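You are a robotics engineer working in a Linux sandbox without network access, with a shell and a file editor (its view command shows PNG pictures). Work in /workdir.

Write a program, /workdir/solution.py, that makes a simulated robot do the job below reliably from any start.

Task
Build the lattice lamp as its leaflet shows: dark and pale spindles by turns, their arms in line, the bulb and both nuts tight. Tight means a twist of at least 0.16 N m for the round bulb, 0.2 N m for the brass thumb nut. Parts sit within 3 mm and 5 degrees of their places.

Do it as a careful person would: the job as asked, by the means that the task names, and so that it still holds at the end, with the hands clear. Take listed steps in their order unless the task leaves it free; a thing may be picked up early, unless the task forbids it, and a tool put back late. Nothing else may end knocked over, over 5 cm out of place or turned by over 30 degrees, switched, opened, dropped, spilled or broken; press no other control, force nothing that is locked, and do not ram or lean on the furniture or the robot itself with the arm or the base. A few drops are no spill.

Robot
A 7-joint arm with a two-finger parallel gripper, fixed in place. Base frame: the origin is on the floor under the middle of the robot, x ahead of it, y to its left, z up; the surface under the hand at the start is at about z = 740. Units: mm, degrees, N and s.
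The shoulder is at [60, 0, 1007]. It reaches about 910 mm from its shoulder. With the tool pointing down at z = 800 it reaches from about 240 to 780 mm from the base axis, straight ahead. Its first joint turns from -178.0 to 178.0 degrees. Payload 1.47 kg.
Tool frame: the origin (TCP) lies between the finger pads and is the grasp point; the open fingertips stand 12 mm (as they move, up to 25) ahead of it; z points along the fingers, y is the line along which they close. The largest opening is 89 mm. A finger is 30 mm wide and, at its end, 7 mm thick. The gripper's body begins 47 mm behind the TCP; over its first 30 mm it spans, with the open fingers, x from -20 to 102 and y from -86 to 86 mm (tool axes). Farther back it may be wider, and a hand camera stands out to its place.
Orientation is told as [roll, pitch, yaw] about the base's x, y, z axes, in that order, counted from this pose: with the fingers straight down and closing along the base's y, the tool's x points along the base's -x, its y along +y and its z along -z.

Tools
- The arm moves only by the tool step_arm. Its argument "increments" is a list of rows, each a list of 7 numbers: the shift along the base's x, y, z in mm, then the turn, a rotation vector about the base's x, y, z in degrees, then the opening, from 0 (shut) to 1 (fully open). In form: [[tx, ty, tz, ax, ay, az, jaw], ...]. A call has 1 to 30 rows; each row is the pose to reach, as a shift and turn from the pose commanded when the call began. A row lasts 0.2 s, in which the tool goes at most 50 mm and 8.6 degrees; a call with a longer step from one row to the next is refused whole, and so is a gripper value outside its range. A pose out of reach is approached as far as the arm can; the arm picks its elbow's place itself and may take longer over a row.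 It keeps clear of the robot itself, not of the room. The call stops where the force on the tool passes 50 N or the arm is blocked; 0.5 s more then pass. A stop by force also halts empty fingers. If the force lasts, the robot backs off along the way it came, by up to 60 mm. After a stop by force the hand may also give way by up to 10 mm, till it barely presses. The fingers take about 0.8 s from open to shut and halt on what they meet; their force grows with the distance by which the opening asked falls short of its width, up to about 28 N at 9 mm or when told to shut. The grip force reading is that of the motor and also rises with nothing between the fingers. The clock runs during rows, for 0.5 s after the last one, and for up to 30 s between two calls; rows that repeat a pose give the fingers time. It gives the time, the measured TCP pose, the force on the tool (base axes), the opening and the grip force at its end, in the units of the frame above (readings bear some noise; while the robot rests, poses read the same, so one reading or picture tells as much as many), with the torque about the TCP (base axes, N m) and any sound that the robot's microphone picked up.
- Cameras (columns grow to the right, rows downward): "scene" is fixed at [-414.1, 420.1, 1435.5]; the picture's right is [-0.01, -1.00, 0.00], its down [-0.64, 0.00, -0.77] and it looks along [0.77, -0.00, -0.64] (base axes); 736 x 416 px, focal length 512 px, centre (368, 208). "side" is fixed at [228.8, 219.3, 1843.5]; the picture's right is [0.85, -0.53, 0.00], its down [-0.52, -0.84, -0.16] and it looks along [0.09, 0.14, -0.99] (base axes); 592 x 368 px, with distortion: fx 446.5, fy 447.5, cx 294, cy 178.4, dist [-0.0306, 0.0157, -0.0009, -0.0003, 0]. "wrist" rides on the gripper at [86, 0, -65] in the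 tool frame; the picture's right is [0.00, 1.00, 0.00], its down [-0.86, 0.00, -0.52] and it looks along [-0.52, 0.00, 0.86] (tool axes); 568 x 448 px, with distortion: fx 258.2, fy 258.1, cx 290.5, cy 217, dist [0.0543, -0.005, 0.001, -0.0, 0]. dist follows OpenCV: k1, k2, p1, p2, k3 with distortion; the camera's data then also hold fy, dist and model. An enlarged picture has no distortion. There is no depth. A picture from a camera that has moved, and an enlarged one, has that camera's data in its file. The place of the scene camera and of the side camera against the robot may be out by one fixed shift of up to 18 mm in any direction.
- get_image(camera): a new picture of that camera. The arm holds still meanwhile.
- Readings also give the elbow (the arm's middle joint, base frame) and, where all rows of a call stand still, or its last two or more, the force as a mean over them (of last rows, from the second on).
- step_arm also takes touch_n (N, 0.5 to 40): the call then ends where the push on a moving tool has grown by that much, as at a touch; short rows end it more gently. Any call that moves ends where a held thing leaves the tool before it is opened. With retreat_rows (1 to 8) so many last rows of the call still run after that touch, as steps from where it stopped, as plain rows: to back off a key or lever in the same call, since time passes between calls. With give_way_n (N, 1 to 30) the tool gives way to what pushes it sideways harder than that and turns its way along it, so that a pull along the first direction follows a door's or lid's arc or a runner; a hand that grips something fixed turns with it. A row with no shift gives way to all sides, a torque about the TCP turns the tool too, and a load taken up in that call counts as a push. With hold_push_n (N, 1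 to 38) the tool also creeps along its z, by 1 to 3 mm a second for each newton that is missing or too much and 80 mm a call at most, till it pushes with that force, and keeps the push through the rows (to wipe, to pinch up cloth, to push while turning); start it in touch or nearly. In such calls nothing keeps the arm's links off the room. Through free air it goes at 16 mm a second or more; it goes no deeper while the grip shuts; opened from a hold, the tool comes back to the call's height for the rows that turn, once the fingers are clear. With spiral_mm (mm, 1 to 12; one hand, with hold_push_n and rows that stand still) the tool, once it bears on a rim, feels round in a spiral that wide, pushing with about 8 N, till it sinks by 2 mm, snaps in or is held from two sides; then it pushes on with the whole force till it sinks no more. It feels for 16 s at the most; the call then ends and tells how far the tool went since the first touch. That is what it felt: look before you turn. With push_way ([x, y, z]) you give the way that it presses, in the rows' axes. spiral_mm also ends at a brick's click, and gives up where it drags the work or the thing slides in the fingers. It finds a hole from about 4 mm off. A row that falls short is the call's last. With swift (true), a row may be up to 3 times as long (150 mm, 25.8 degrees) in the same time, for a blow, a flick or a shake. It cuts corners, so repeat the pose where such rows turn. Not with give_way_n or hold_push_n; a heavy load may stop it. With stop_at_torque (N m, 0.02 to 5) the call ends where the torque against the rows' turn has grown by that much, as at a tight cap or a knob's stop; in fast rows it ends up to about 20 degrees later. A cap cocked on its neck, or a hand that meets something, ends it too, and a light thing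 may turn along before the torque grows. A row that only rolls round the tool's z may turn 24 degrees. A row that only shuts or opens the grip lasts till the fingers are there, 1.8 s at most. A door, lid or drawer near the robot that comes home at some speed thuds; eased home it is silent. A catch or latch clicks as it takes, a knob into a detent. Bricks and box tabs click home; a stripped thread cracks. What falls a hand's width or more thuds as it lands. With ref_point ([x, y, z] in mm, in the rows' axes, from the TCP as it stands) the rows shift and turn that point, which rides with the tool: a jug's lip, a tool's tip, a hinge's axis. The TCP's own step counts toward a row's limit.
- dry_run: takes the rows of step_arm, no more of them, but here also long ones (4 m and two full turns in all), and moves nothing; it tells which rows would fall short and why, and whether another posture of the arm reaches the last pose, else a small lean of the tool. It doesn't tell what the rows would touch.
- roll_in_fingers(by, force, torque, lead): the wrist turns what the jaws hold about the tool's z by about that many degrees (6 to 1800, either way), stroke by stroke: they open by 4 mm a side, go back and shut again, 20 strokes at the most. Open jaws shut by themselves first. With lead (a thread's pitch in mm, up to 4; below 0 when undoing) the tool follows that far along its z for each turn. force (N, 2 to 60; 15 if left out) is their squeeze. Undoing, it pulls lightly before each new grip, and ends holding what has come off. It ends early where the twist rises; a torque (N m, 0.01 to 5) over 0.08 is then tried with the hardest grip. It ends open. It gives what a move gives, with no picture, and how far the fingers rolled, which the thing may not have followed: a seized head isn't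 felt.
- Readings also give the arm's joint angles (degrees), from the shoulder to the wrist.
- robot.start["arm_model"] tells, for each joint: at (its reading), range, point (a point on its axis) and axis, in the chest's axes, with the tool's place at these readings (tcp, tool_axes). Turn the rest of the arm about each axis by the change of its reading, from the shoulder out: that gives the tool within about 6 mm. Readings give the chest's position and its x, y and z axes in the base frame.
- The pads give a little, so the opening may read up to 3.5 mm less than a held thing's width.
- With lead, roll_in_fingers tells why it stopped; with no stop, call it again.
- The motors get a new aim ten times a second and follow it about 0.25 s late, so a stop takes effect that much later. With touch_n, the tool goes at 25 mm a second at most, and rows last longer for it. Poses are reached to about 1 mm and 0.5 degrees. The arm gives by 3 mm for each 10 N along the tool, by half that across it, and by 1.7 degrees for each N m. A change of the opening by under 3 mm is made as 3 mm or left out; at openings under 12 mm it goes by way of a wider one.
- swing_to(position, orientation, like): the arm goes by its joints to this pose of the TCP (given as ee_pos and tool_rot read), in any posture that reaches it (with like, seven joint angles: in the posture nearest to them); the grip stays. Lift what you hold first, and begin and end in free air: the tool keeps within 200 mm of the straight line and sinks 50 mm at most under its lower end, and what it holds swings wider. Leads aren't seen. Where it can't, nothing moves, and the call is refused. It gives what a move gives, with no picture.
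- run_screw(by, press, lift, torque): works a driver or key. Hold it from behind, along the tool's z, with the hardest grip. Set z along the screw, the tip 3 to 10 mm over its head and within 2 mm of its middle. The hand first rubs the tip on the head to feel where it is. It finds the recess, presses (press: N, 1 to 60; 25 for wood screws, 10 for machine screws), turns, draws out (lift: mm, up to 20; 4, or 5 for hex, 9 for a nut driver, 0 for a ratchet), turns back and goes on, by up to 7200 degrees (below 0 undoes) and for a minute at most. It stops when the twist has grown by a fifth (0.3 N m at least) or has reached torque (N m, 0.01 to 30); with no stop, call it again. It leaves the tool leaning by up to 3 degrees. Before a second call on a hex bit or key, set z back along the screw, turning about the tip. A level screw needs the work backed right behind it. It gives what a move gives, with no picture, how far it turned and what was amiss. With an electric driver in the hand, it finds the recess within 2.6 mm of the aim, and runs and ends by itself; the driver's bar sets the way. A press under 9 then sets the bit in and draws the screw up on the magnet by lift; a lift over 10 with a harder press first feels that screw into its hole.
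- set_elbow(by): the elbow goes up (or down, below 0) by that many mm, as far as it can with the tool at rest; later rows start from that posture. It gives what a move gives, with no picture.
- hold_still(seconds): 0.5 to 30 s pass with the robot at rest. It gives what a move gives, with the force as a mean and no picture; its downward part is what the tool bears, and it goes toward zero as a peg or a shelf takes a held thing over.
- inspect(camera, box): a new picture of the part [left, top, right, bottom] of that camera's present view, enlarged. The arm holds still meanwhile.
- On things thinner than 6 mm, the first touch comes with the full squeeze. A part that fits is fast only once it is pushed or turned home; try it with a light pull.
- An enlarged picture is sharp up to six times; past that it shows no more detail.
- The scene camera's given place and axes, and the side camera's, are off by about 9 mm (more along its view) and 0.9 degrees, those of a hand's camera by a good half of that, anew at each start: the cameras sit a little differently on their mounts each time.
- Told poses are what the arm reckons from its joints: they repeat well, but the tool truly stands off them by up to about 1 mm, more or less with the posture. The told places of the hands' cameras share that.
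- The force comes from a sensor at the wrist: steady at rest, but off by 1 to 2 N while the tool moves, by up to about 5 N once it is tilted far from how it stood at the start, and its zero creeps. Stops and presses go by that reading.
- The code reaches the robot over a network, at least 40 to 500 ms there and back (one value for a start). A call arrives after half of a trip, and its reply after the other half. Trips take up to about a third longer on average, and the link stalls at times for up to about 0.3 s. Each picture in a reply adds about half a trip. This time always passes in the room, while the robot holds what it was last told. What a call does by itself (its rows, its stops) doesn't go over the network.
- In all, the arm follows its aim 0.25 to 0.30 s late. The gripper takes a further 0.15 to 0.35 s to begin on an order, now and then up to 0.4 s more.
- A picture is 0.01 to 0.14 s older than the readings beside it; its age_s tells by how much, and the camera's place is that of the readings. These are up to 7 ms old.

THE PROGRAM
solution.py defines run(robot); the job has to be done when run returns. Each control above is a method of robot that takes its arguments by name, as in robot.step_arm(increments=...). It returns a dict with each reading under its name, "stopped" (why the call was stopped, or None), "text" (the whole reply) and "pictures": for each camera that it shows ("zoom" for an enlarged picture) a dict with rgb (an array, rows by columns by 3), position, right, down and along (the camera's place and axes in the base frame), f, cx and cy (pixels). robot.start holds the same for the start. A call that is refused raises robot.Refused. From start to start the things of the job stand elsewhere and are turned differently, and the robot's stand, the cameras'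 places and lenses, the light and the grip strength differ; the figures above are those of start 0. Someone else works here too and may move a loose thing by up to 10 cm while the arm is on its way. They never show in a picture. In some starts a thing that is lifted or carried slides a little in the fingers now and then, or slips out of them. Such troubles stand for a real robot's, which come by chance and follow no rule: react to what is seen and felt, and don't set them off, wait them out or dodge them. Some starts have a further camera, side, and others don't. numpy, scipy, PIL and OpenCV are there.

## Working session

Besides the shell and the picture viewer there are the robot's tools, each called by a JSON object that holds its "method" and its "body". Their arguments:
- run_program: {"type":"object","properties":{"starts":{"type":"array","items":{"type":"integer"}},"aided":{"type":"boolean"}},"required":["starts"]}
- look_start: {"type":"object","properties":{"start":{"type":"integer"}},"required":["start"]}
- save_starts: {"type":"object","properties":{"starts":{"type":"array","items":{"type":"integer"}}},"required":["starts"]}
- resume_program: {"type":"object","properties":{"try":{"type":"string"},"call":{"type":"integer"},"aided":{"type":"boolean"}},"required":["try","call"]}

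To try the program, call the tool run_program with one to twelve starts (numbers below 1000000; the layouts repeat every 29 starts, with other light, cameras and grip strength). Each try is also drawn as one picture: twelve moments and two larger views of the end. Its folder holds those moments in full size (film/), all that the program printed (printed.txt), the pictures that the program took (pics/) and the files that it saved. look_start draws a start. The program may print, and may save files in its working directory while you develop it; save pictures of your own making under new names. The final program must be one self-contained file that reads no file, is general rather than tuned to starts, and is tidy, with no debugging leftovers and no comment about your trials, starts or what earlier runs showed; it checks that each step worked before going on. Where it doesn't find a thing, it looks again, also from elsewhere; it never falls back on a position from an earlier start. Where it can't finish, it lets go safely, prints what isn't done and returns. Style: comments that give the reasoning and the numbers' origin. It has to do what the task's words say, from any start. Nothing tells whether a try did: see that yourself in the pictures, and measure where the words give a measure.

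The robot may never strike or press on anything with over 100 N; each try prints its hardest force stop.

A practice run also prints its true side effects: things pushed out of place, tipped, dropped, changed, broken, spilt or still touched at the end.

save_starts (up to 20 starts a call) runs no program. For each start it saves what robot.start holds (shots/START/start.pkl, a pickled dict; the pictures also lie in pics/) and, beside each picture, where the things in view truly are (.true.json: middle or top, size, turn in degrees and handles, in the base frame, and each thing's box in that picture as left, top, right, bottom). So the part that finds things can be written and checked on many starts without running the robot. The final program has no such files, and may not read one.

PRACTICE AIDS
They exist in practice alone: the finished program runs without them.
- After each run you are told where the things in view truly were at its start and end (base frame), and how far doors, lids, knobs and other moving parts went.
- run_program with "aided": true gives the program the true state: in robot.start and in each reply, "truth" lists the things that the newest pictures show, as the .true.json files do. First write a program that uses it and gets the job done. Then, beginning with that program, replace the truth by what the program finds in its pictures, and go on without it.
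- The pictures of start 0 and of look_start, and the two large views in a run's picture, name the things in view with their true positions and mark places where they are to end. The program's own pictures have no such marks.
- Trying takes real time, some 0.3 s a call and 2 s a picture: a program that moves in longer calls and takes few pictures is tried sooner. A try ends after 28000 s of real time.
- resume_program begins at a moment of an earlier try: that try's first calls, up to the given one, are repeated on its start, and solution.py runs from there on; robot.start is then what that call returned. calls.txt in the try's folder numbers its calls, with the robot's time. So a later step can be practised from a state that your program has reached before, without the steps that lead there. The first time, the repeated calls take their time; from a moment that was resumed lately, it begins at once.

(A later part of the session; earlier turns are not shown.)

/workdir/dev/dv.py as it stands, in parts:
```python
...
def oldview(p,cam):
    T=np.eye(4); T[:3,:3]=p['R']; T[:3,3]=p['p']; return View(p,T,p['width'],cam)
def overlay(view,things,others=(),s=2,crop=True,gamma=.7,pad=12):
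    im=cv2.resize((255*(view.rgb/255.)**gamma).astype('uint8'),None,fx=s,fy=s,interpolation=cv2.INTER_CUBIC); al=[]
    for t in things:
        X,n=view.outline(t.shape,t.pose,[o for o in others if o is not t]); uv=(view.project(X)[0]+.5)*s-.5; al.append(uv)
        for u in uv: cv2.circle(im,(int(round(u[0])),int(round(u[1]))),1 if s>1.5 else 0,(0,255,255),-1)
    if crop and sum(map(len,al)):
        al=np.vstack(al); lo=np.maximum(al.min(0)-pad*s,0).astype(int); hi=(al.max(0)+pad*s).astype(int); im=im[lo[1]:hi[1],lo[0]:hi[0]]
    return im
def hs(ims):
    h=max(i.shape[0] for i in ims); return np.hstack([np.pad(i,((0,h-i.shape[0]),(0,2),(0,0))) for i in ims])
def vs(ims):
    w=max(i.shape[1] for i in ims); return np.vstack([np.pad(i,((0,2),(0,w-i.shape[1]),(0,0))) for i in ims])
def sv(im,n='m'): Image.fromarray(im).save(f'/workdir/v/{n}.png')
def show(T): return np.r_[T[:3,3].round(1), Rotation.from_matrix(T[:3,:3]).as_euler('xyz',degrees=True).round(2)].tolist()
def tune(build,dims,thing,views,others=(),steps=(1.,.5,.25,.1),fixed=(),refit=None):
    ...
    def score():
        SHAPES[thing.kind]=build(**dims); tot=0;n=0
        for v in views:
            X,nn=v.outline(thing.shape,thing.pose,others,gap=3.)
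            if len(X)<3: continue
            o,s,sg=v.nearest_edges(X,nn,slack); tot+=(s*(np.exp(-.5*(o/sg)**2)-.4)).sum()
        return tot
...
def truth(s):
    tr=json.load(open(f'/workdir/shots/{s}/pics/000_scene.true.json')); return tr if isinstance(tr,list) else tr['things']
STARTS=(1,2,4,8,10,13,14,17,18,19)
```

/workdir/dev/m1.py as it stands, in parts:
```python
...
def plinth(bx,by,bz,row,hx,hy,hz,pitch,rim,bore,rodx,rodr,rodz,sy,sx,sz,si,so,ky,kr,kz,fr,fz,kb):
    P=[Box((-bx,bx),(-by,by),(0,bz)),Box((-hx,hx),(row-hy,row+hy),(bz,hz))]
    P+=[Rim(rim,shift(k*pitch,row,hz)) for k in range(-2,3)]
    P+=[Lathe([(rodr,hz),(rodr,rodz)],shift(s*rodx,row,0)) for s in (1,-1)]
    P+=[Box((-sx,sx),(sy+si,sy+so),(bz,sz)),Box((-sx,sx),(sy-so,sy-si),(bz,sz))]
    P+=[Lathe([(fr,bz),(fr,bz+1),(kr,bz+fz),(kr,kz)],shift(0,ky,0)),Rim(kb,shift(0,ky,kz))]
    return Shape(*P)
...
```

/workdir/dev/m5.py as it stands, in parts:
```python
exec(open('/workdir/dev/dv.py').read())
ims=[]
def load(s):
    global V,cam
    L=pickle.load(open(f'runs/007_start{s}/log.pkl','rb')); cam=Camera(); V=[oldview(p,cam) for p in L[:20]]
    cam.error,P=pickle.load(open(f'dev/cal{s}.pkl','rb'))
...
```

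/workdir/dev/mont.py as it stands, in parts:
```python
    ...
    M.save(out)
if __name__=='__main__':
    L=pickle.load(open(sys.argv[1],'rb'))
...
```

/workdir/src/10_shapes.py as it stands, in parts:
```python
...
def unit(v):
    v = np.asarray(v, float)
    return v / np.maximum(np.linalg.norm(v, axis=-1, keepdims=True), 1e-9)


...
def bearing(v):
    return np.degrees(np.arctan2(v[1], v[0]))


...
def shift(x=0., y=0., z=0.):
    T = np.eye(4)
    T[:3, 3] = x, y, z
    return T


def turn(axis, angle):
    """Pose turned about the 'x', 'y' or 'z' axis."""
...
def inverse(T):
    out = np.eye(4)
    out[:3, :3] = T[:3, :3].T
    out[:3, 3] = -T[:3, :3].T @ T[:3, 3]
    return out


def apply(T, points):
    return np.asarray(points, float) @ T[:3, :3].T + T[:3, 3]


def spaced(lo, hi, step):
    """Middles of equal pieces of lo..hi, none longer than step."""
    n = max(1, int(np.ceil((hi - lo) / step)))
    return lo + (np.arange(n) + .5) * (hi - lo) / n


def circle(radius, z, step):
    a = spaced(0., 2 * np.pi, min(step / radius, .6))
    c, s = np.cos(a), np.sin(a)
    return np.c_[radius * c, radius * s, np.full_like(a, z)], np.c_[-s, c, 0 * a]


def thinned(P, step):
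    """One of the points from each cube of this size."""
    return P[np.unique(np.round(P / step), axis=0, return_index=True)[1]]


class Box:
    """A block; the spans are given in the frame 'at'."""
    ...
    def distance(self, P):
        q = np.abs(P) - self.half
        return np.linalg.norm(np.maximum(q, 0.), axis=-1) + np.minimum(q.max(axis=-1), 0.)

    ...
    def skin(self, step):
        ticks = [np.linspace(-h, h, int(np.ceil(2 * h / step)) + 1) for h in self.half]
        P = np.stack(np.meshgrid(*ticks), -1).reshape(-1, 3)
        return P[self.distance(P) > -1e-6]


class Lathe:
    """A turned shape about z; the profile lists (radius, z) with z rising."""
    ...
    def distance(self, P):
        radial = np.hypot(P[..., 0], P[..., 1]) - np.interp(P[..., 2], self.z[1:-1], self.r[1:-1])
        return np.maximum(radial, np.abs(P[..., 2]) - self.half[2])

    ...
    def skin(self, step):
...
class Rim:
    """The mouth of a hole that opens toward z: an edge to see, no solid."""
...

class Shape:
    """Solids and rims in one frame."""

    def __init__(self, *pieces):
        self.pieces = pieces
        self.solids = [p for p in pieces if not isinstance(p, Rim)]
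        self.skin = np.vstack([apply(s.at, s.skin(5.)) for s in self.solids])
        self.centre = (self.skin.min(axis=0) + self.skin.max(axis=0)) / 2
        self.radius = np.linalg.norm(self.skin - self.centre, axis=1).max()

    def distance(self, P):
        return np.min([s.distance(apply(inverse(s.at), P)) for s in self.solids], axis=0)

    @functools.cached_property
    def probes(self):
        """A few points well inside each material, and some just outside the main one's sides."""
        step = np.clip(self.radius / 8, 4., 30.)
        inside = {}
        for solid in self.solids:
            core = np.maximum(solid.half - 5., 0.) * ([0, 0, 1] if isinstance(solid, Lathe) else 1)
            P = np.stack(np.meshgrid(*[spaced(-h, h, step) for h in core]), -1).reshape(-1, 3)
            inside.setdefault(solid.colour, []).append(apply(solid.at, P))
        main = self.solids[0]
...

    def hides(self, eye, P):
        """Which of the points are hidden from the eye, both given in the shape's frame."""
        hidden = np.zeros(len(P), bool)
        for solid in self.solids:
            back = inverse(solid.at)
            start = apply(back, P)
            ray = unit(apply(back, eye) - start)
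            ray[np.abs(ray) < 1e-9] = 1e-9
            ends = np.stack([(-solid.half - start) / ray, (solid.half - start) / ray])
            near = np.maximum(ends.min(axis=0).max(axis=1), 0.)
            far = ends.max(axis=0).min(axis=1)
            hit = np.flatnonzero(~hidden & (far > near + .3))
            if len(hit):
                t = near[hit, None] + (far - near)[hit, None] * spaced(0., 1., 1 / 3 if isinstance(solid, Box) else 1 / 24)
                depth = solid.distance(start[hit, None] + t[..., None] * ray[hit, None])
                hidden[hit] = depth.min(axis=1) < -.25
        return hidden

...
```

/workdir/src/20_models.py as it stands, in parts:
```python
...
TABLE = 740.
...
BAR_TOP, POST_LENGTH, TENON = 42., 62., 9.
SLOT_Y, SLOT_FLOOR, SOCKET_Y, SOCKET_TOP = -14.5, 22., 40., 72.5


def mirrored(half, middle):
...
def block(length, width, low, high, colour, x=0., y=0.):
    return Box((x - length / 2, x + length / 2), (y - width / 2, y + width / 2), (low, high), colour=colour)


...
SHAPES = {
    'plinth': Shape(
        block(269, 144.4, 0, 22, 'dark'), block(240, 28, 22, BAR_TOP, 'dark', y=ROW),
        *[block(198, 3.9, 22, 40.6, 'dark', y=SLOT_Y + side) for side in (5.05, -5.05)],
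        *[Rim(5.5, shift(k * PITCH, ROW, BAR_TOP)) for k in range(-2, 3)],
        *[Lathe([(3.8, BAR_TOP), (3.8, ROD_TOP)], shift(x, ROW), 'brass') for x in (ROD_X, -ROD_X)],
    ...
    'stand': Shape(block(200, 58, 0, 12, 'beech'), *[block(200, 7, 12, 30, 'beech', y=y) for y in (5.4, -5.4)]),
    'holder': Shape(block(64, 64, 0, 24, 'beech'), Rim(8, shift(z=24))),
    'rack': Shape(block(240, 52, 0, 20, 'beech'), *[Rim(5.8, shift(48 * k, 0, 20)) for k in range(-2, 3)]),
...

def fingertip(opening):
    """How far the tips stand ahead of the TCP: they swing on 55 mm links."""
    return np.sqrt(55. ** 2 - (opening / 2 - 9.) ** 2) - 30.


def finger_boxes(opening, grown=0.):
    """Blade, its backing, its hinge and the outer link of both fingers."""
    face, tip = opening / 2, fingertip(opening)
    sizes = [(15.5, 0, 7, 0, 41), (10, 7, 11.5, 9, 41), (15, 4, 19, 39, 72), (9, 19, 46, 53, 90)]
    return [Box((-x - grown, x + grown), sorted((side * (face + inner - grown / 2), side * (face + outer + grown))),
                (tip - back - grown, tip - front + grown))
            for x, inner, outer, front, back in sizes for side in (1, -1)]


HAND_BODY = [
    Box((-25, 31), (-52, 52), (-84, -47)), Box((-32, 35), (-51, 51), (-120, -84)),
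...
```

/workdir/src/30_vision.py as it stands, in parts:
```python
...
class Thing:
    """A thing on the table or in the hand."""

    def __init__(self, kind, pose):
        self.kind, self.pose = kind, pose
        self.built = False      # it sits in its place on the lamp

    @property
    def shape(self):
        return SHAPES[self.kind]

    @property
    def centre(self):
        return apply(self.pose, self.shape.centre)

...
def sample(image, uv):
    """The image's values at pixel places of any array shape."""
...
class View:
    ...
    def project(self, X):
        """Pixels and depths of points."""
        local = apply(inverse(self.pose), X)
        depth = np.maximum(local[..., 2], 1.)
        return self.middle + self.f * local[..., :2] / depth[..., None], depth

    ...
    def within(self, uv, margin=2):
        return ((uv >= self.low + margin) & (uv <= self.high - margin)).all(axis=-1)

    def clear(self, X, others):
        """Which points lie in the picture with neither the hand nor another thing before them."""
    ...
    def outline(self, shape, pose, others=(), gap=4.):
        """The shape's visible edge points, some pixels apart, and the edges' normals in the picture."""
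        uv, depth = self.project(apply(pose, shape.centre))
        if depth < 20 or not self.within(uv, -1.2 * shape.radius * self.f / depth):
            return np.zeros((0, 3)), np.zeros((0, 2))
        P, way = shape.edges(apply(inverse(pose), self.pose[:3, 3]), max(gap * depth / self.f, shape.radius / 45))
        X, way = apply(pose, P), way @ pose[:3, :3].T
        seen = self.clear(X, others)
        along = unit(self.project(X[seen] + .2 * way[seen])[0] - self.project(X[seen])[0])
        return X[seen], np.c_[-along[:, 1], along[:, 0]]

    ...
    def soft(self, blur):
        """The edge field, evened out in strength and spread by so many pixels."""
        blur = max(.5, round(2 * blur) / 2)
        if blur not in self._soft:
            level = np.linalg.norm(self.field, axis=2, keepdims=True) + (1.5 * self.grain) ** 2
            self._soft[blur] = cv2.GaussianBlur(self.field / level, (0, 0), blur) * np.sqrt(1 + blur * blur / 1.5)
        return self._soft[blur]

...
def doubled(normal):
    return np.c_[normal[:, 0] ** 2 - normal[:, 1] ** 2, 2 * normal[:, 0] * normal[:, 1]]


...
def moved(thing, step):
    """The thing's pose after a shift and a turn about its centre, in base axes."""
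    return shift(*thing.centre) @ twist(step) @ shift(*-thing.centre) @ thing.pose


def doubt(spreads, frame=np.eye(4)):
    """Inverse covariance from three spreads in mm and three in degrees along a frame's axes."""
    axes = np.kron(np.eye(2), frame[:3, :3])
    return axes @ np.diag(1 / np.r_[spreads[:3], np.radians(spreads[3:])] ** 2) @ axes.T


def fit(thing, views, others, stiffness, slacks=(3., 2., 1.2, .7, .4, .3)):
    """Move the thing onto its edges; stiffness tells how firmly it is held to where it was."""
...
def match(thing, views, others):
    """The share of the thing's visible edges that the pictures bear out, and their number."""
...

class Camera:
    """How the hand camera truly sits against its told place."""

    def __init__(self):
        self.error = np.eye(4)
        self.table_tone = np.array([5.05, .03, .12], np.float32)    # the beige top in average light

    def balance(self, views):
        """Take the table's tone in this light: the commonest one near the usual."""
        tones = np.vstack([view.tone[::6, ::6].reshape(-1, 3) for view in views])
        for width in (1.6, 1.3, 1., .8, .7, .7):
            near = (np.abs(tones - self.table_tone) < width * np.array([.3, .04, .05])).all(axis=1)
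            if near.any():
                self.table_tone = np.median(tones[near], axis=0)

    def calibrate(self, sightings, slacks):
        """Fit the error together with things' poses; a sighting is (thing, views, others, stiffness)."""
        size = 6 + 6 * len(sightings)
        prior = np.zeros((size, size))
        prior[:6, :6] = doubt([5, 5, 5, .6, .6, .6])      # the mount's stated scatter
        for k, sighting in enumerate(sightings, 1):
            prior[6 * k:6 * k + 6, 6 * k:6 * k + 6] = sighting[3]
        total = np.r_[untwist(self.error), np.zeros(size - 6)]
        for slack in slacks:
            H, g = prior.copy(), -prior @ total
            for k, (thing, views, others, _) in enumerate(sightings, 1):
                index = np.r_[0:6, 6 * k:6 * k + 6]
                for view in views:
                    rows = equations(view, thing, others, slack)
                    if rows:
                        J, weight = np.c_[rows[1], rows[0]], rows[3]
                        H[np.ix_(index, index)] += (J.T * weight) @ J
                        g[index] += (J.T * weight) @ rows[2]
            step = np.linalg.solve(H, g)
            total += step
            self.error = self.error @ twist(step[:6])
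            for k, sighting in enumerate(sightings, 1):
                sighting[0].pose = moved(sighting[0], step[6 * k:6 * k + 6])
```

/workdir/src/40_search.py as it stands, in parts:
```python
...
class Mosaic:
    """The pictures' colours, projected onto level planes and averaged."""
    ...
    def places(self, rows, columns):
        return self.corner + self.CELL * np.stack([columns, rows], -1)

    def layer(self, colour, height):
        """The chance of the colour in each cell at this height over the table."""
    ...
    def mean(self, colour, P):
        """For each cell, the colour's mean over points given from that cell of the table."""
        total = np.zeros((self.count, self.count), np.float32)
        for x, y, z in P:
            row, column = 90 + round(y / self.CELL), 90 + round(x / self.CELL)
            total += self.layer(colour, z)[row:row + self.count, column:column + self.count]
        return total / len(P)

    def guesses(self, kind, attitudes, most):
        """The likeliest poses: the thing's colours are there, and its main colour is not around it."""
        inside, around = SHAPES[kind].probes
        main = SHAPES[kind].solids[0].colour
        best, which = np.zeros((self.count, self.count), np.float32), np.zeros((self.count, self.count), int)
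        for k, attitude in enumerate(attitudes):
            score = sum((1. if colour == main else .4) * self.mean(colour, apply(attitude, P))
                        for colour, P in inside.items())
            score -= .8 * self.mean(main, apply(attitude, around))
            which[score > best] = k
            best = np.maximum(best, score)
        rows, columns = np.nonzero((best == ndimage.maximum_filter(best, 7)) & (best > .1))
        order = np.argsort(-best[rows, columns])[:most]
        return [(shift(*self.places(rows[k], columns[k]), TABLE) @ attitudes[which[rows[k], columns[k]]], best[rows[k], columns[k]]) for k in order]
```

View /workdir/v/m.png

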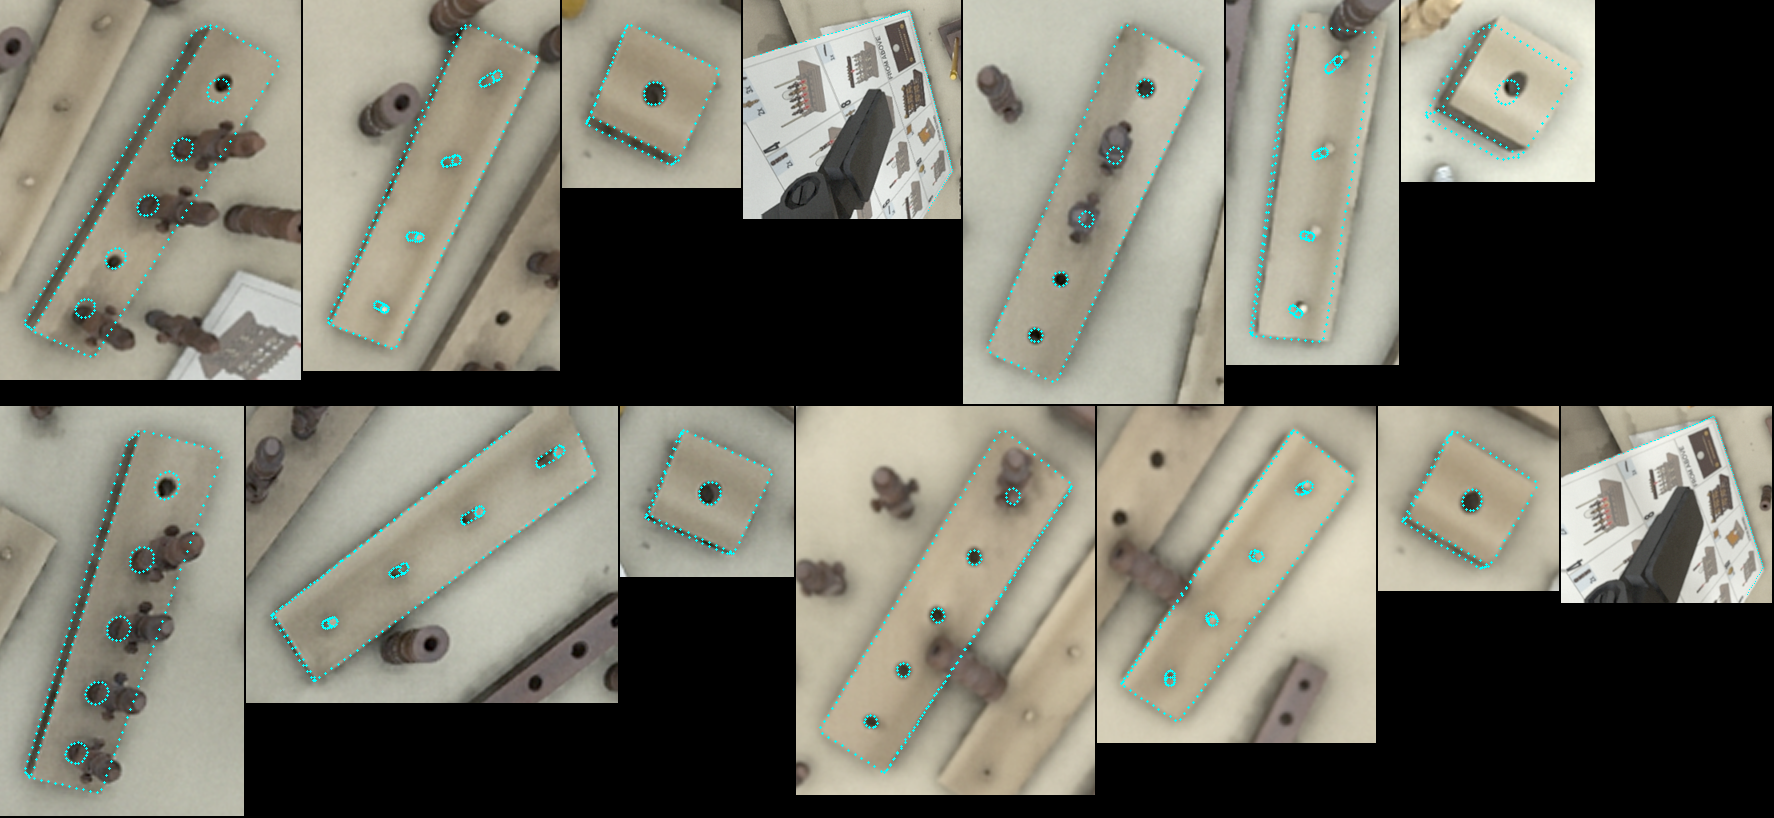

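```bash
cd /workdir && python3 - <<'E'
s=open('src/20_models.py').read()
a=s.index("    'holder':"); b=s.index("def fingertip")
s=s[:a]+"""    'holder': Shape(block(70, 60, 0, 21, 'beech'), Rim(7.4, shift(z=21))),
    'rack': Shape(block(250, 60, 0, 20, 'beech'), *[Rim(5.5, shift(x, 0, 20)) for x in RACK_HOLES]),
    'pegs': Shape(block(230, 59, 0, 12, 'beech'), *[Lathe([(3, 12), (3, 30)], shift(x), 'beech') for x in PEGS]),
    'leaflet': Shape(Box((-210, 210), (0, 3), (0, 297), turn('x', -28), 'white')),
}
KIT = {'leaflet': 1, 'top rail': 1, 'middle rail': 1, 'rack': 2, 'pegs': 1, 'holder': 1, 'stand': 1, 'panel': 1,
       'bulb': 1, 'nut': 2, 'post': 4, 'dark spindle': 5, 'pale spindle': 5}


"""+s[b:]
s=s.replace("SOCKET_TOP = -14.5, 22., 40., 72.5\n","SOCKET_TOP = -14.5, 22., 40., 72.5\nRACK_HOLES, PEGS = (-96, -48, 0, 48, 96), (-87, -29, 29, 87)\n")
open('src/20_models.py','w').write(s)
s=open('src/10_shapes.py').read()
a=s.index("    @functools.cached_property\n    def probes"); b=s.index("    def hides(self, eye, P)")
s=s[:a]+s[b:]
open('src/10_shapes.py','w').write(s)
s=open('src/30_vision.py').read()
s=s.replace("class Camera:",'''def best_of(thing, poses, shifts, views, others, blur):
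    """Give the thing that one of the poses, with one of the shifts, which lies best on the edges."""
    scores = np.zeros((len(poses), len(shifts)))
    for k, pose in enumerate(poses):
        count = 0
        for view in views:
            X, normal = view.outline(thing.shape, pose, others, gap=5.)
            if len(X) >= 6:
                uv, depth = view.project(X + shifts[:, None])
                field = sample(view.soft(min(blur * view.f / depth.mean(), 8.)), uv)
                scores[k] += (field * doubled(normal)).sum(axis=(1, 2))
                count += len(X)
        scores[k] /= count + 20
    k, j = np.unravel_index(scores.argmax(), scores.shape)
    thing.pose = shift(*shifts[j]) @ poses[k]


def grid(reach, step):
    """Level shifts within a square."""
    ticks = np.arange(-round(reach / step), round(reach / step) + 1) * step
    return np.array([[x, y, 0.] for x in ticks for y in ticks])


class Camera:''')
open('src/30_vision.py','w').write(s)

s=open('src/40_search.py').read()
a=s.index("    def guesses")
s=s[:a]+'''    def guesses(self, kind, attitudes, allowed, most):
        """The likeliest poses: the thing's colours are there, and its main colour is not beside it."""
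        main = SHAPES[kind].solids[0].colour
        best, which = np.zeros(allowed.shape, np.float32), np.zeros(allowed.shape, int)
        for k, attitude in enumerate(attitudes):
            inside, beside = probes(SHAPES[kind], attitude)
            score = sum((1. if colour == main else .4) * self.mean(colour, P) for colour, P in inside.items())
            score -= .8 * self.mean(main, beside)
            which[score > best] = k
            best = np.maximum(best, score)
        best *= allowed
        apart = 2 * int(SHAPES[kind].radius / 12) + 5
        peaks = np.argwhere((best == ndimage.maximum_filter(best, apart)) & (best > .15))
        peaks = sorted(map(tuple, peaks), key=lambda cell: -best[cell])[:most]
        return [(shift(*self.places(*cell), TABLE) @ attitudes[which[cell]], best[cell]) for cell in peaks]


def probes(shape, pose):
    """Points well inside each material of a shape, and points level with the main one's beside it."""
    step = np.clip(shape.radius / 6, 6., 30.)
    inside = {}
    for solid in shape.solids:
        core = np.maximum(solid.half - 3., 0.) * ([0, 0, 1] if isinstance(solid, Lathe) else 1)
        P = np.stack(np.meshgrid(*[spaced(-h, h, step) for h in core]), -1).reshape(-1, 3)
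        if isinstance(solid, Box) and solid.half[2] < 12:
            P[:, 2] = solid.half[2]
        inside.setdefault(solid.colour, []).append(apply(pose @ solid.at, P))
    main = shape.solids[0]
    start, ways = inside[main.colour][0], circle(1., 0., 1.)[0]
    walk = start[:, None, None] + ways[:, None] * np.arange(4., 36., 3.)[:, None]
    out = main.distance(apply(inverse(pose @ main.at), walk)) > 4.5
    beside = np.take_along_axis(walk, out.argmax(axis=2)[..., None, None], 2)[out.any(axis=2)][:, 0]
    return {colour: thinned(np.vstack(P), step) for colour, P in inside.items()}, thinned(beside, 1.5 * step)


def resting(kind):
    """Ways in which a thing may rest; each is a list of poses about its centre's place on the table."""
    def lying(lean, height, turns=360):
        return [shift(z=height) @ turn('z', yaw) @ turn('y', lean) @ shift(*-SHAPES[kind].centre) @ roll
                for yaw in range(0, turns, 15)]

    roll = turn('z', 90) if 'spindle' in kind else np.eye(4)        # a lying spindle has its arms level
    if 'spindle' in kind:
        return [[shift(z=5)], lying(90, 9, 180) + lying(72, 20) + lying(90, 29, 180)]
    if kind == 'post':
        return [[shift(z=5)], lying(90, 12, 180) + lying(74, 20) + lying(60, 26) + lying(90, 31, 180)]
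    if kind == 'bulb':
        return [[shift(z=6)], lying(72, 18)]
    if kind == 'nut':
        return [[np.eye(4)]]
    return [[shift(*-(turn('z', yaw) @ np.r_[SHAPES[kind].centre[:2], 0, 1])[:3]) @ turn('z', yaw)
             for yaw in range(0, 360 if kind in ('plinth', 'leaflet') else 180, 4)]]


def nearest_views(views, thing, count=7):
    """The pictures that show most of the thing, and from nearest."""
    marks = apply(thing.pose, thing.shape.skin[::max(1, len(thing.shape.skin) // 20)])
    worth = [view.clear(marks, ()).mean() * view.f / np.linalg.norm(view.pose[:3, 3] - thing.centre) for view in views]
    return [views[k] for k in np.argsort(worth)[::-1][:count] if worth[k] > 0]


def overlap(a, b):
    """Whether two things reach into each other, further than a tenon into its hole."""
    if np.linalg.norm(a.centre - b.centre) > a.shape.radius + b.shape.radius:
        return False
    return any((q.shape.distance(apply(inverse(q.pose) @ p.pose, p.shape.skin)) < 0).mean() > .2
               for p, q in ((a, b), (b, a)))


LEVEL = doubt([8, 8, .3, .1, .1, 6])        # for a thing that rests on something level
FREE = doubt([6, 6, 4, 12, 12, 12])


class Table:
    """What is known of the things on the table."""

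    def __init__(self, camera):
        self.camera = camera
        self.things = []
        self.plinth = None
        self.outline = None

    def all(self, kind):
        return [thing for thing in self.things if thing.kind == kind]

    def others(self, *these):
        return [thing for thing in self.things if thing not in these]

    def find_plinth(self, views, middle):
        """The plinth is the largest dark thing; seen from several sides it also shows how the camera sits."""
        self.camera.balance(views)
        mosaic = Mosaic(views, middle, 700.)
        tried = []
        for pose, _ in mosaic.guesses('plinth', resting('plinth')[0], np.ones((mosaic.count,) * 2), 3):
            for flip in (0, 180):
                self.camera.error, plinth = np.eye(4), Thing('plinth', pose @ turn('z', flip))
                near = nearest_views(views, plinth, 12)
                self.camera.calibrate([(plinth, near, (), doubt([20, 20, .5, .05, .05, 6]))], (8, 6, 4, 3, 2, 1.2, .7))
                tried.append((match(plinth, near, ())[0], self.camera.error, plinth))
        score, self.camera.error, plinth = max(tried, key=lambda trial: trial[0], default=(0, np.eye(4), None))
        self.plinth = plinth if score > .35 else None
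        return score

    def on_top(self, points):
        """How far inside the table's edge the points are."""
        return np.array([cv2.pointPolygonTest(self.outline, (float(x), float(y)), True) for x, y in points[:, :2]])

    def seat(self, thing):
        """Put an upright thing down on what is under it, or into the hole there."""
        height = 0.
        for base in self.things:
            x, y, _ = apply(inverse(base.pose), thing.pose[:3, 3])
            half = base.shape.solids[0].half
            if base.kind in ('rack', 'pegs', 'holder', 'plinth') and abs(x) < half[0] and abs(y) < half[1]:
                height = 2 * half[2]
                if base.kind == 'rack' and 'spindle' in thing.kind:
                    height -= TENON
                if base.kind == 'holder' and thing.kind == 'bulb':
                    height = 6.
        thing.pose = shift(*thing.pose[:2, 3], TABLE + height) @ turn('z', bearing(thing.pose[:3, 0]))

    def settle(self, thing, views, reach):
        """Fit a thing whose place is known to within the reach; tells how well its edges then agree."""
        others, views = self.others(thing), nearest_views(views, thing)
        upright = thing.lean < 20
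        if thing.shape.radius > 100 or upright and 'spindle' not in thing.kind:
            turns = (0,)
        else:
            turns = range(0, 180, 15) if upright else (-14, -7, 0, 7, 14)
        if upright:
            self.seat(thing)
        best_of(thing, [moved(thing, np.radians([0, 0, 0, 0, 0, yaw])) for yaw in turns],
                grid(reach, max(1.5, reach / 7)), views, others, max(1.2, reach / 7))
        if upright:
            self.seat(thing)
        fit(thing, views, others, LEVEL if upright else FREE, (3, 2, 1.5, 1, .7, .5))
        return match(thing, views, others)[0]

    def recognise(self, views, wanted):
        """Look for so many things of each kind, beside those that are known already."""
        mosaic = Mosaic(views, self.plinth.centre, 660.)
        if self.outline is None:
            top = ndimage.binary_opening(mosaic.layer('table', 0)[90:-90, 90:-90] > .7, iterations=4)
            labels = ndimage.label(ndimage.binary_dilation(top, iterations=3))[0] * top
            cells = np.argwhere(labels == np.bincount(labels[top]).argmax())
            self.outline = cv2.boxPoints(cv2.minAreaRect(mosaic.places(*cells.T).astype(np.float32)))
        allowed = np.zeros((mosaic.count,) * 2, np.uint8)
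        cv2.fillConvexPoly(allowed, ((self.outline - mosaic.corner) / mosaic.CELL).astype(np.int32), 1)
        allowed = ndimage.binary_dilation(allowed, iterations=3)
        for kinds in (('leaflet', 'top rail', 'middle rail', 'rack', 'pegs', 'holder'), ('stand',), ('panel',),
                      ('bulb', 'nut', 'post', 'dark spindle', 'pale spindle')):
            trials = []
            for kind in (kind for kind in kinds if wanted.get(kind)):
                if kind == 'panel':
                    trials += self.panel_trials(views)
                    continue
                for attitudes in resting(kind):
                    for pose, colour in mosaic.guesses(kind, attitudes, allowed, 2 * KIT[kind] + 4):
                        thing = Thing(kind, pose)
                        if not any(overlap(thing, other) for other in self.things):
                            reach = {'leaflet': 30., 'stand': 18.}.get(kind, 6.)
                            edges = self.settle(thing, views, reach)
                            thing.dbg = (round(float(edges),2), round(float(colour),2))
                            trials.append((edges + .4 * colour, thing))
            self.rejected = getattr(self,'rejected',[])
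            for score, thing in sorted(trials, key=lambda trial: -trial[0]):
                if any(overlap(thing, other) for other in self.things): continue
                if wanted[thing.kind] and score > .4:
                    self.things.append(thing)
                    wanted[thing.kind] -= 1
                else: self.rejected.append(thing)

    def panel_trials(self, views):
        """The panel stands in its stand's groove, where it leans a little either way."""
        trials = []
        for stand in self.all('stand'):
            panel = Thing('panel', stand.pose @ shift(z=12))
            near = nearest_views(views, panel, 10)
            shifts = np.array([x * stand.pose[:3, 0] + y * stand.pose[:3, 1] for x in range(-14, 15, 2) for y in (-3, 0, 3)])
            best_of(panel, [panel.pose @ turn('x', lean) for lean in np.arange(-7.5, 8, 1.5)], shifts, near, self.things, 2.)
            fit(panel, near, self.things, doubt([5, 5, 1, 3, .3, 2], panel.pose), (3, 2, 1.5, 1, .7, .5))
            trials.append((match(panel, near, self.things)[0] + .2, panel)); panel.dbg=(round(trials[-1][0]-.2,2),)
        return trials
'''
open('src/40_search.py','w').write(s)
E
cat > dev/t7.py <<'E'
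exec(open('/workdir/dev/dv.py').read())
def check(tb,s):
    out=[]
    for q in truth(s)[1:]:
        k=q['name'].replace('bored ',''); c=[t for t in tb.all(k)]
        if not c: out.append(f'MISSING {k}'); continue
        t=min(c,key=lambda t:np.linalg.norm(t.centre-q['centre'])); e=np.linalg.norm(t.centre-q['centre'])
        dy=abs((bearing(t.pose[:3,0])-q['yaw']+90)%180-90) if k!='post' else 0
        lean=min(t.lean,180-t.lean); ql=min(q['tilt'],180-q['tilt'])
        out.append(f"{e:.1f}"+(f"/y{dy:.0f}" if dy>4 else '')+(f"/l{lean:.0f}v{ql}" if abs(lean-ql)>3 else '')+(f" {k} {q['centre']}" if e>5 else ''))
    return ' '.join(out)
if __name__=='__main__':
  for s in eval(sys.argv[1]):
    L=pickle.load(open(f'runs/007_start{s}/log.pkl','rb')); cam=Camera(); V=[oldview(p,cam) for p in L[:20]]
    t0=time.time(); tb=Table(cam); sc=tb.find_plinth(V,np.array([400,200])); tb.things=[tb.plinth]; t1=time.time()
    w=dict(KIT); tb.recognise(V,w)
    print(s,'plinth %.2f'%sc,'t %.0f %.0f'%(t1-t0,time.time()-t1),{k:v for k,v in w.items() if v},check(tb,s))
    print('    acc',' '.join(f"{t.kind[:3]}{t.dbg}".replace(' ','').replace('0.','.') for t in tb.things[1:]))
    print('    rej',' '.join(f"{t.kind[:3]}{t.dbg}".replace(' ','').replace('0.','.') for t in sorted(tb.rejected,key=lambda t:-t.dbg[0]-.4*t.dbg[-1])[:5]))
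    pickle.dump(([(t.kind,t.pose) for t in tb.things],tb.outline,cam.error,cam.table_tone),open(f'dev/world{s}.pkl','wb'))
E
(python3 dev/t7.py "(1,13)" > /tmp/a.txt 2>&1 &  python3 dev/t7.py "(10,17)" > /tmp/b.txt 2>&1; wait); cat /tmp/a.txt /tmp/b.txt
```

```text
1 plinth 0.77 t 5 47 {'leaflet': 1, 'stand': 1, 'panel': 1} 1.8/y5 1.3 1.3 1.3 1.6 1.6 0.9 1.4 1.1/y75 1.2 1.6 1.3 2.0 1.7 1.7
    acc hol(.75,.84) mid(.73,.78) peg(.71,.82) top(.63,.99) rac(.72,.71) rac(.64,.63) nut(.82,.85) nut(.75,.88) bul(.76,.82) pos(.74,.62) pos(.74,.61) pos(.74,.59) pos(.72,.57) dar(.57,.51) pal(.55,.49) dar(.55,.48) dar(.56,.43) dar(.56,.4) pal(.54,.4) dar(.54,.4) pal(.53,.41) pal(.51,.42) pal(.44,.43)
    rej bul(.42,.81) bul(.42,.76) pos(.36,.78) bul(.39,.7) bul(.34,.74)
13 plinth 0.52 t 5 47 {'leaflet': 1} 4.7/y82 3.9/y82 72.7/y4 dark spindle [293.0, 682.0, 780.0] 2.8 2.7/y82 2.8/y85 45.3/y87 pale spindle [547.0, 147.0, 791.0] 3.4/y87 4.0/y8 3.3/y89 4.1 211.2/l0v57 post [215.0, 597.0, 767.0] 3.5 6.0 post [235.0, 314.0, 771.0] 3.0
    acc mid(.64,.82) rac(.53,.69) peg(.44,.85) top(.41,.93) hol(.44,.79) rac(.47,.66) sta(.41,.51) pan(np.float64(.52),) pos(.54,.62) pos(.53,.62) nut(.43,.86) bul(.47,.73) nut(.4,.86) pos(.34,.72) pos(.39,.58) dar(.42,.48) dar(.4,.43) dar(.38,.42) pal(.36,.47) dar(.34,.49) pal(.35,.44) dar(.28,.59) pal(.34,.44) pal(.3,.51) pal(.36,.34)
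    rej bul(.34,.8) bul(.32,.78) bul(.33,.72) pos(.32,.74) bul(.33,.66)
10 plinth 0.71 t 5 40 {'leaflet': 1} 2.1 2.2 1.8 1.9 2.4 88.9/y25 pale spindle [734.0, 95.0, 791.0] 1.6 2.7 1.2 1.7 1.5 1.2 2.2 2.1 1.4
    acc mid(.75,.83) hol(.68,.82) top(.57,.96) rac(.68,.65) peg(.62,.74) rac(.61,.65) sta(.45,.55) pan(np.float64(.66),) nut(.73,.87) nut(.7,.86) bul(.69,.76) pos(.72,.59) pos(.7,.62) pos(.7,.58) pos(.65,.57) dar(.55,.51) pal(.52,.54) dar(.55,.45) dar(.55,.47) pal(.52,.53) dar(.55,.42) dar(.54,.43) pal(.52,.44) pal(.6,.22) pal(.5,.44)
    rej bul(.41,.73) pal(.48,.45) bul(.35,.76) pos(.35,.75) bul(.35,.73)
17 plinth 0.63 t 5 41 {'leaflet': 1, 'holder': 1} 7.2 dark spindle [368.0, 687.0, 780.0] 6.5 dark spindle [330.0, 610.0, 791.0] 7.1 dark spindle [421.0, 614.0, 780.0] 7.2/y9 dark spindle [484.0, 606.0, 780.0] 104.9/y61 dark spindle [432.0, 508.0, 791.0] 4.1 53.4 pale spindle [688.0, 135.0, 791.0] 5.2 pale spindle [719.0, 98.0, 791.0] 4.7 129.4/y75 pale spindle [774.0, -70.0, 780.0] 129.2/l0v66 post [353.0, 516.0, 763.0] 0.2 7.1 post [290.0, 730.0, 771.0] 5.8 post [164.0, 553.0, 751.0] 2.0
    acc mid(.56,.8) peg(.52,.78) top(.5,.79) rac(.55,.64) rac(.51,.63) sta(.48,.4) pan(np.float64(.55),) nut(.66,.84) nut(.62,.85) pos(.52,.82) pos(.61,.57) bul(.51,.73) pos(.49,.57) pal(.61,.23) pos(.44,.64) dar(.51,.43) pal(.56,.28) dar(.47,.45) dar(.47,.44) pal(.45,.47) pal(.46,.43) pal(.44,.45) dar(.43,.38) dar(.33,.59)
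    rej bul(.5,.62) bul(.37,.78) bul(.38,.73) bul(.4,.67) bul(.34,.79)
```

```bash
cd /workdir && cat > dev/t8.py <<'E'
exec(open('/workdir/dev/dv.py').read())
L=pickle.load(open(f'runs/007_start1/log.pkl','rb')); cam=Camera(); cam.error=pickle.load(open('dev/cal1.pkl','rb'))[0]
ims=[]
for p in L[21:25]:
    v=oldview(p,cam); SHAPES['f']=Shape(*finger_boxes(v.opening)[:4]); t=Thing('f',v.tool); w=v.opening; v.clear=lambda X,o,v=v: v.within(v.project(X)[0])
    ims.append(overlay(v,[t],s=1.5,crop=False,gamma=.5)); print(w)
sv(vs([hs(ims[:2]),hs(ims[2:])]))
E
python3 dev/t8.py
```

```text
88.8
50.0
20.0
0.0
```

View /workdir/v/m.png

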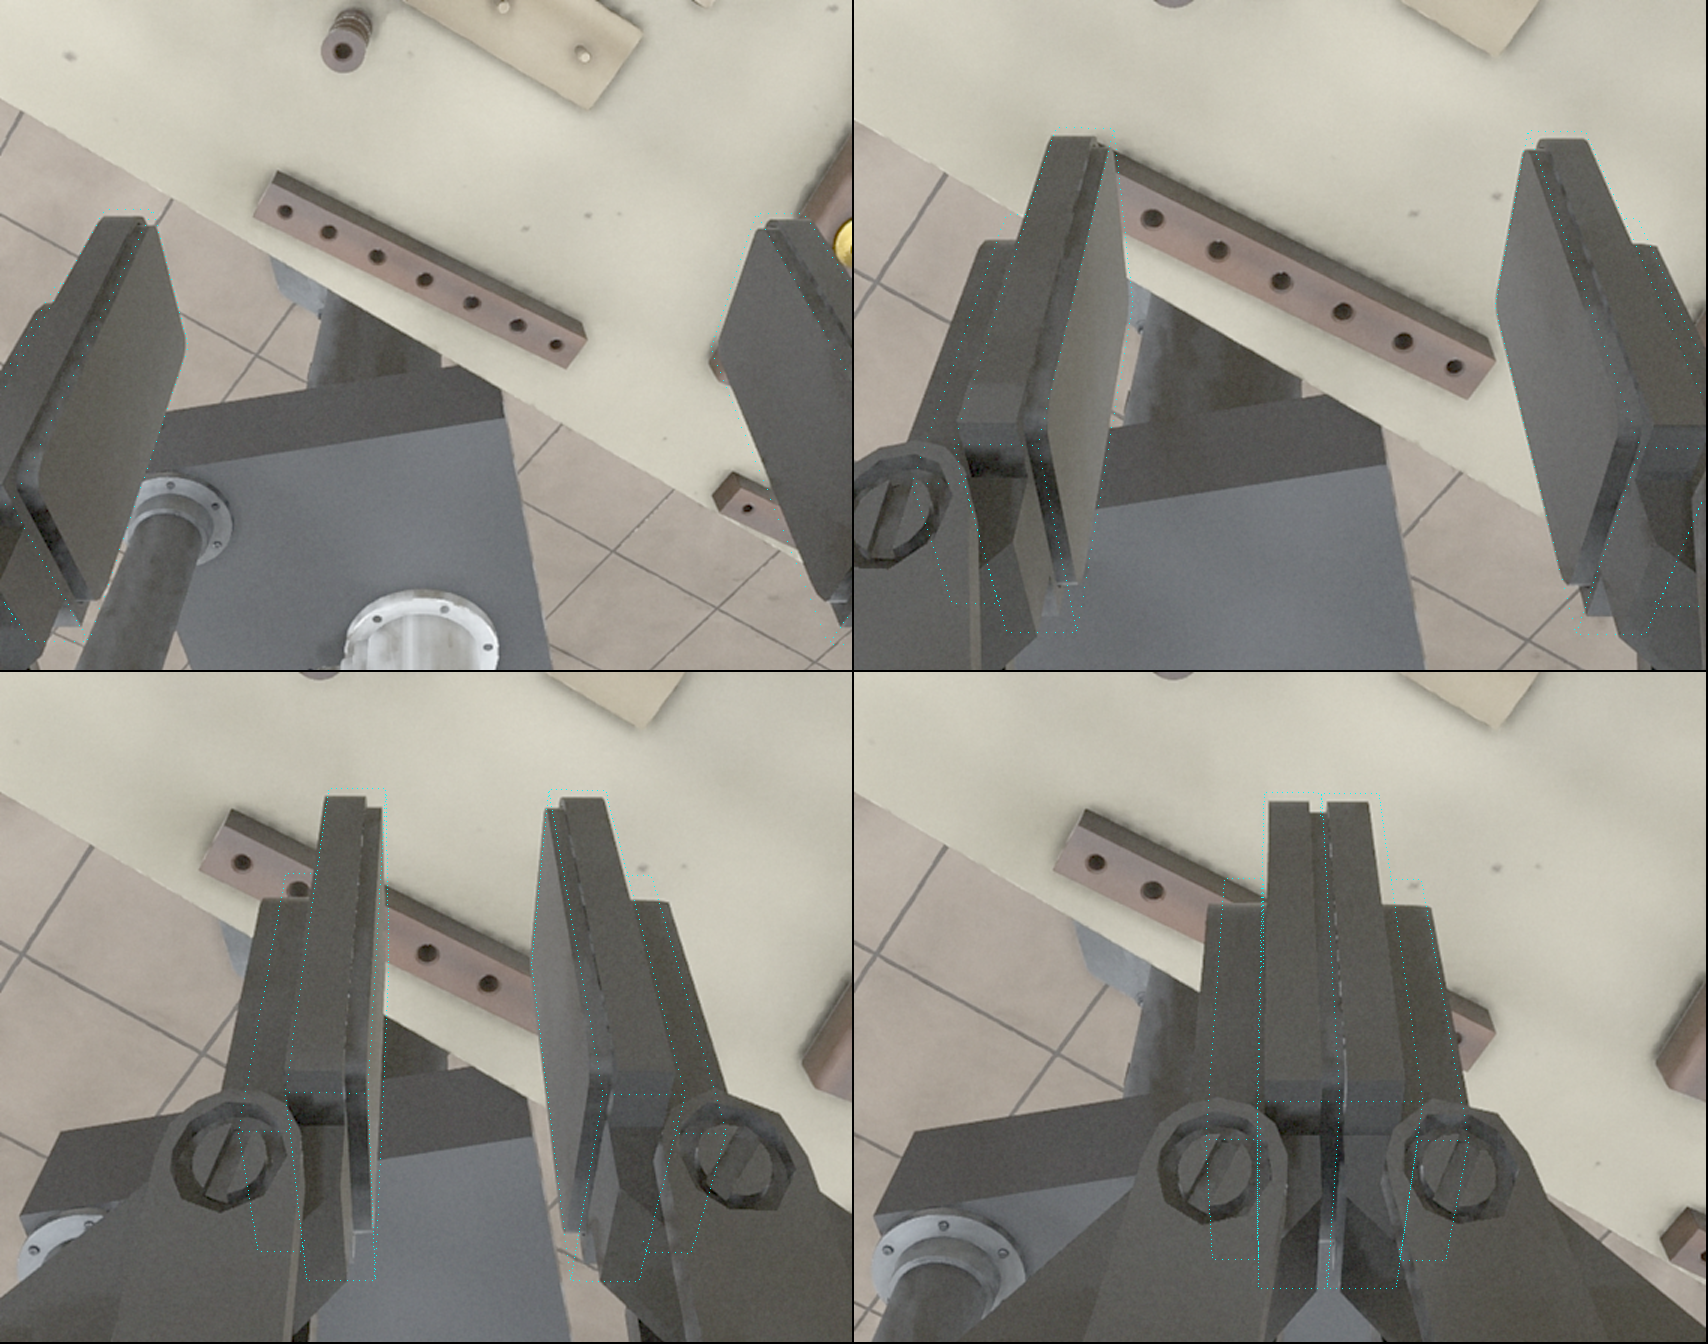

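```bash
cd /workdir && python3 - <<'E'
s=open('src/10_shapes.py').read()
s=s.replace('''class Shape:
''','''class Lines:
    """Straight edges that are always in sight, each given by its two ends."""

    def __init__(self, ends):
        self.ends = np.array(ends, float)
        self.centre, self.radius = self.ends.mean(axis=(0, 1)), 50.

    def edges(self, eye, step):
        parts = [spaced(0., 1., step / np.linalg.norm(b - a))[:, None] for a, b in self.ends]
        return (np.vstack([a + t * (b - a) for (a, b), t in zip(self.ends, parts)]),
                np.vstack([0 * t + unit(b - a) for (a, b), t in zip(self.ends, parts)]))


class Shape:
''')
open('src/10_shapes.py','w').write(s)
s=open('src/20_models.py').read()
s=s.replace("sizes = [(15.5, 0, 7, 0, 41), (10, 7, 11.5, 9, 41), (15, 4, 19, 39, 72), (9, 19, 46, 53, 90)]","sizes = [(16, 0, 7, 0, 41), (9, 7, 14, 9, 41), (15, 4, 19, 39, 72), (9, 19, 46, 53, 90)]")
s=s.replace('''HAND_BODY = [''','''def finger_outline(opening, a=-15.,b=1.,c=16.,d=7.,e=15.3,f=.7,g=9.,h=14.,i=7.5,j=10.5,k=0.):
    """The straight stretches of the fingers' outline as the hand camera sees it: (x, from the pad, from the tip)."""
    ends = [((c, d, 3), (c, d, 11)), ((e, 2.5, f), (e, 6.5, f))]
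    if opening > 15:
        ends += [((a, k, 5), (a, k, 35)), ((-11, k, b), (11, k, b))]
    if opening < 60:
        ends += [((g, h, 15), (g, h, 34)), ((i, 10.5, j), (i, 13.5, j))]
    return Lines([[(x, side * (opening / 2 + y), fingertip(opening) - z) for x, y, z in pair]
                  for pair in ends for side in (1, -1)])


HAND_BODY = [''')
open('src/20_models.py','w').write(s)
s=open('src/30_vision.py').read()
s=s.replace('''        self.kind, self.pose = kind, pose
        self.built = False      # it sits in its place on the lamp

    @property
    def shape(self):
        return SHAPES[self.kind]
''','''        self.kind, self.pose, self.shape = kind, pose, shape or SHAPES[kind]
        self.built = False      # it sits in its place on the lamp
''').replace("def __init__(self, kind, pose):","def __init__(self, kind, pose, shape=None):")
s=s.replace("        seen = self.clear(X, others)\n","        seen = self.within(self.project(X)[0]) if isinstance(shape, Lines) else self.clear(X, others)\n")
s=s.replace('''    def calibrate(self, sightings, slacks):''','''    def align(self, view):
        """A first estimate of the error: the shift that puts the fingers where the picture shows them."""
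        self.error = np.eye(4)
        fingers = Thing('fingers', view.tool, finger_outline(view.opening))
        shifts = np.vstack([grid(15, 1.5) + [0, 0, z] for z in np.arange(-15, 16, 1.5)])
        best_of(fingers, [view.tool], shifts, [view], (), 1.2)
        self.error = inverse(view.told) @ view.tool @ inverse(fingers.pose) @ view.told

    def calibrate(self, sightings, slacks):''')
s=s.replace('''class Camera:''','''def finger_sightings(views):
    return [(Thing('fingers', view.tool, finger_outline(view.opening)), [view], (), doubt([.01] * 6)) for view in views]


class Camera:''')
open('src/30_vision.py','w').write(s)
s=open('dev/dv.py').read()
s=s.replace("SHAPES[thing.kind]=build(**dims); tot","thing.shape=SHAPES[thing.kind]=build(**dims); tot")
open('dev/dv.py','w').write(s)
E
cat > dev/m6.py <<'E'
exec(open('/workdir/dev/dv.py').read())
import inspect as I
D={k:v.default for k,v in I.signature(finger_outline).parameters.items() if k!='opening'}
fo=finger_outline; data=[]
for s in STARTS:
    L=pickle.load(open(f'runs/007_start{s}/log.pkl','rb')); cam=Camera(); V=[oldview(p,cam) for p in L]
    cam.align(V[14]); e0=show(cam.error)
    cam.calibrate(finger_sightings(V[12:16]+V[21:]),(2,1.5,1,.7,.5,.3)); e1=show(cam.error)
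    cam.balance(V); p=truth(s)[0]; t=Thing('plinth',shift(*p['centre'][:2],740)@turn('z',p['yaw'])); p=truth(s)[-1]; m=Thing('middle rail',shift(*p['centre'][:2],740)@turn('z',p['yaw']))
    S=[(x,V[:20],(),doubt([20,20,.5,.05,.05,5])) for x in (t,m)]
    cam.calibrate(S+finger_sightings(V[12:16]+V[21:]),(4,3,2,1.5,1,.7,.5)); e2=show(cam.error); m2=match(t,V[:20],())[0],match(m,V[:20],())[0]; d2=(t.pose[:2,3]-truth(s)[0]['centre'][:2]),(m.pose[:2,3]-p['centre'][:2])
    pickle.dump((cam.error,t.pose),open(f'dev/cal{s}.pkl','wb'))
    cam.calibrate(S,(1,.7,.5,.5)); print(s,e0[:3],e1,'\n    joint',e2,np.round(m2,2),*d2,'\n    table',show(cam.error),round(match(t,V[:20],())[0],2),round(match(m,V[:20],())[0],2))
E
python3 dev/m6.py
```

```text
1 [-4.2, -2.0, -0.6] [-1.7, -1.6, -0.7, 0.12, -0.75, 0.71] 
    joint [-2.8, -1.6, -0.5, 0.03, -0.34, 0.36] [0.48 0.4 ] [-0.9   0.29] [-2.32  1.29] 
    table [-4.0, -1.1, -0.8, 0.07, -0.04, 0.09] 0.59 0.51
2 [1.5, 1.0, 1.9] [0.0, 1.2, 2.2, -0.57, 0.15, -0.56] 
    joint [1.1, 2.3, 1.5, -0.18, -0.35, -0.31] [0.76 0.82] [0.67 1.35] [0.18 1.71] 
    table [0.5, 2.0, 1.7, -0.21, -0.28, -0.27] 0.76 0.82
4 [-0.6, -4.5, 8.1] [-1.1, -4.0, 8.2, -0.85, 0.31, -0.07] 
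    joint [-0.7, -3.2, 7.7, -0.5, 0.13, 0.04] [0.74 0.77] [0.28 1.73] [0.41 1.59] 
    table [-2.1, -3.5, 7.8, -0.53, 0.31, 0.09] 0.74 0.79
8 [1.2, 1.9, 8.3] [0.1, 2.8, 6.3, 0.37, 0.14, -0.18] 
    joint [0.6, 1.8, 6.4, -0.11, -0.14, -0.17] [0.58 0.6 ] [-0.51 -0.54] [ 0.02 -0.67] 
    table [0.3, 1.7, 5.3, -0.39, -0.1, -0.29] 0.68 0.7
10 [-1.7, 0.7, 6.4] [-2.7, 2.6, 6.6, 0.23, 0.05, -0.26] 
    joint [-2.1, 1.7, 6.8, -0.23, -0.3, -0.2] [0.72 0.77] [0.65 1.44] [0.23 1.82] 
    table [-3.0, 0.9, 6.5, -0.36, -0.2, -0.15] 0.73 0.77
13 [-0.8, -4.8, 4.9] [-3.3, -4.0, 5.3, 0.26, 0.71, -0.51] 
    joint [-3.2, -4.3, 5.9, 0.05, 0.53, -0.49] [0.42 0.32] [ 0.98 -0.62] [ 1.67 -0.35] 
    table [-2.1, -3.6, 5.9, 0.08, 0.3, -0.53] 0.45 0.36
14 [-1.7, -1.4, 13.7] [2.8, -0.5, 13.2, 0.0, -1.6, 1.14] 
    joint [2.0, 0.0, 12.6, -0.04, -1.2, 0.94] [0.52 0.47] [ 0.22 -0.12] [-2.33  1.79] 
    table [0.1, -0.0, 12.4, -0.15, -0.78, 0.69] 0.62 0.61
17 [4.6, 5.4, 3.1] [-0.3, 5.9, 2.2, 0.17, 1.84, -1.05] 
    joint [-0.4, 6.1, 2.3, 0.17, 1.69, -1.15] [0.37 0.28] [-0.21 -0.3 ] [-0.99  1.36] 
    table [1.0, 7.2, 1.8, 0.29, 1.45, -1.24] 0.38 0.29
18 [-1.3, 1.2, 1.9] [-4.2, 0.5, 3.8, -0.01, 1.0, -0.86] 
    joint [-5.2, -0.2, 2.1, 0.06, 0.91, -0.66] [0.43 0.26] [-0.02 -0.57] [ 1.09 -0.45] 
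    table [-4.6, 0.1, 1.4, 0.13, 0.78, -0.64] 0.44 0.29
19 [-5.6, -1.3, -5.0] [-1.0, -1.9, -4.6, -0.17, -1.63, 0.31] 
    joint [0.0, -2.6, -6.7, -0.27, -1.65, 0.42] [0.38 0.43] [ 0.85 -0.67] [ 1.47 -3.65] 
    table [0.3, -1.8, -6.7, -0.19, -1.63, 0.42] 0.39 0.45
```

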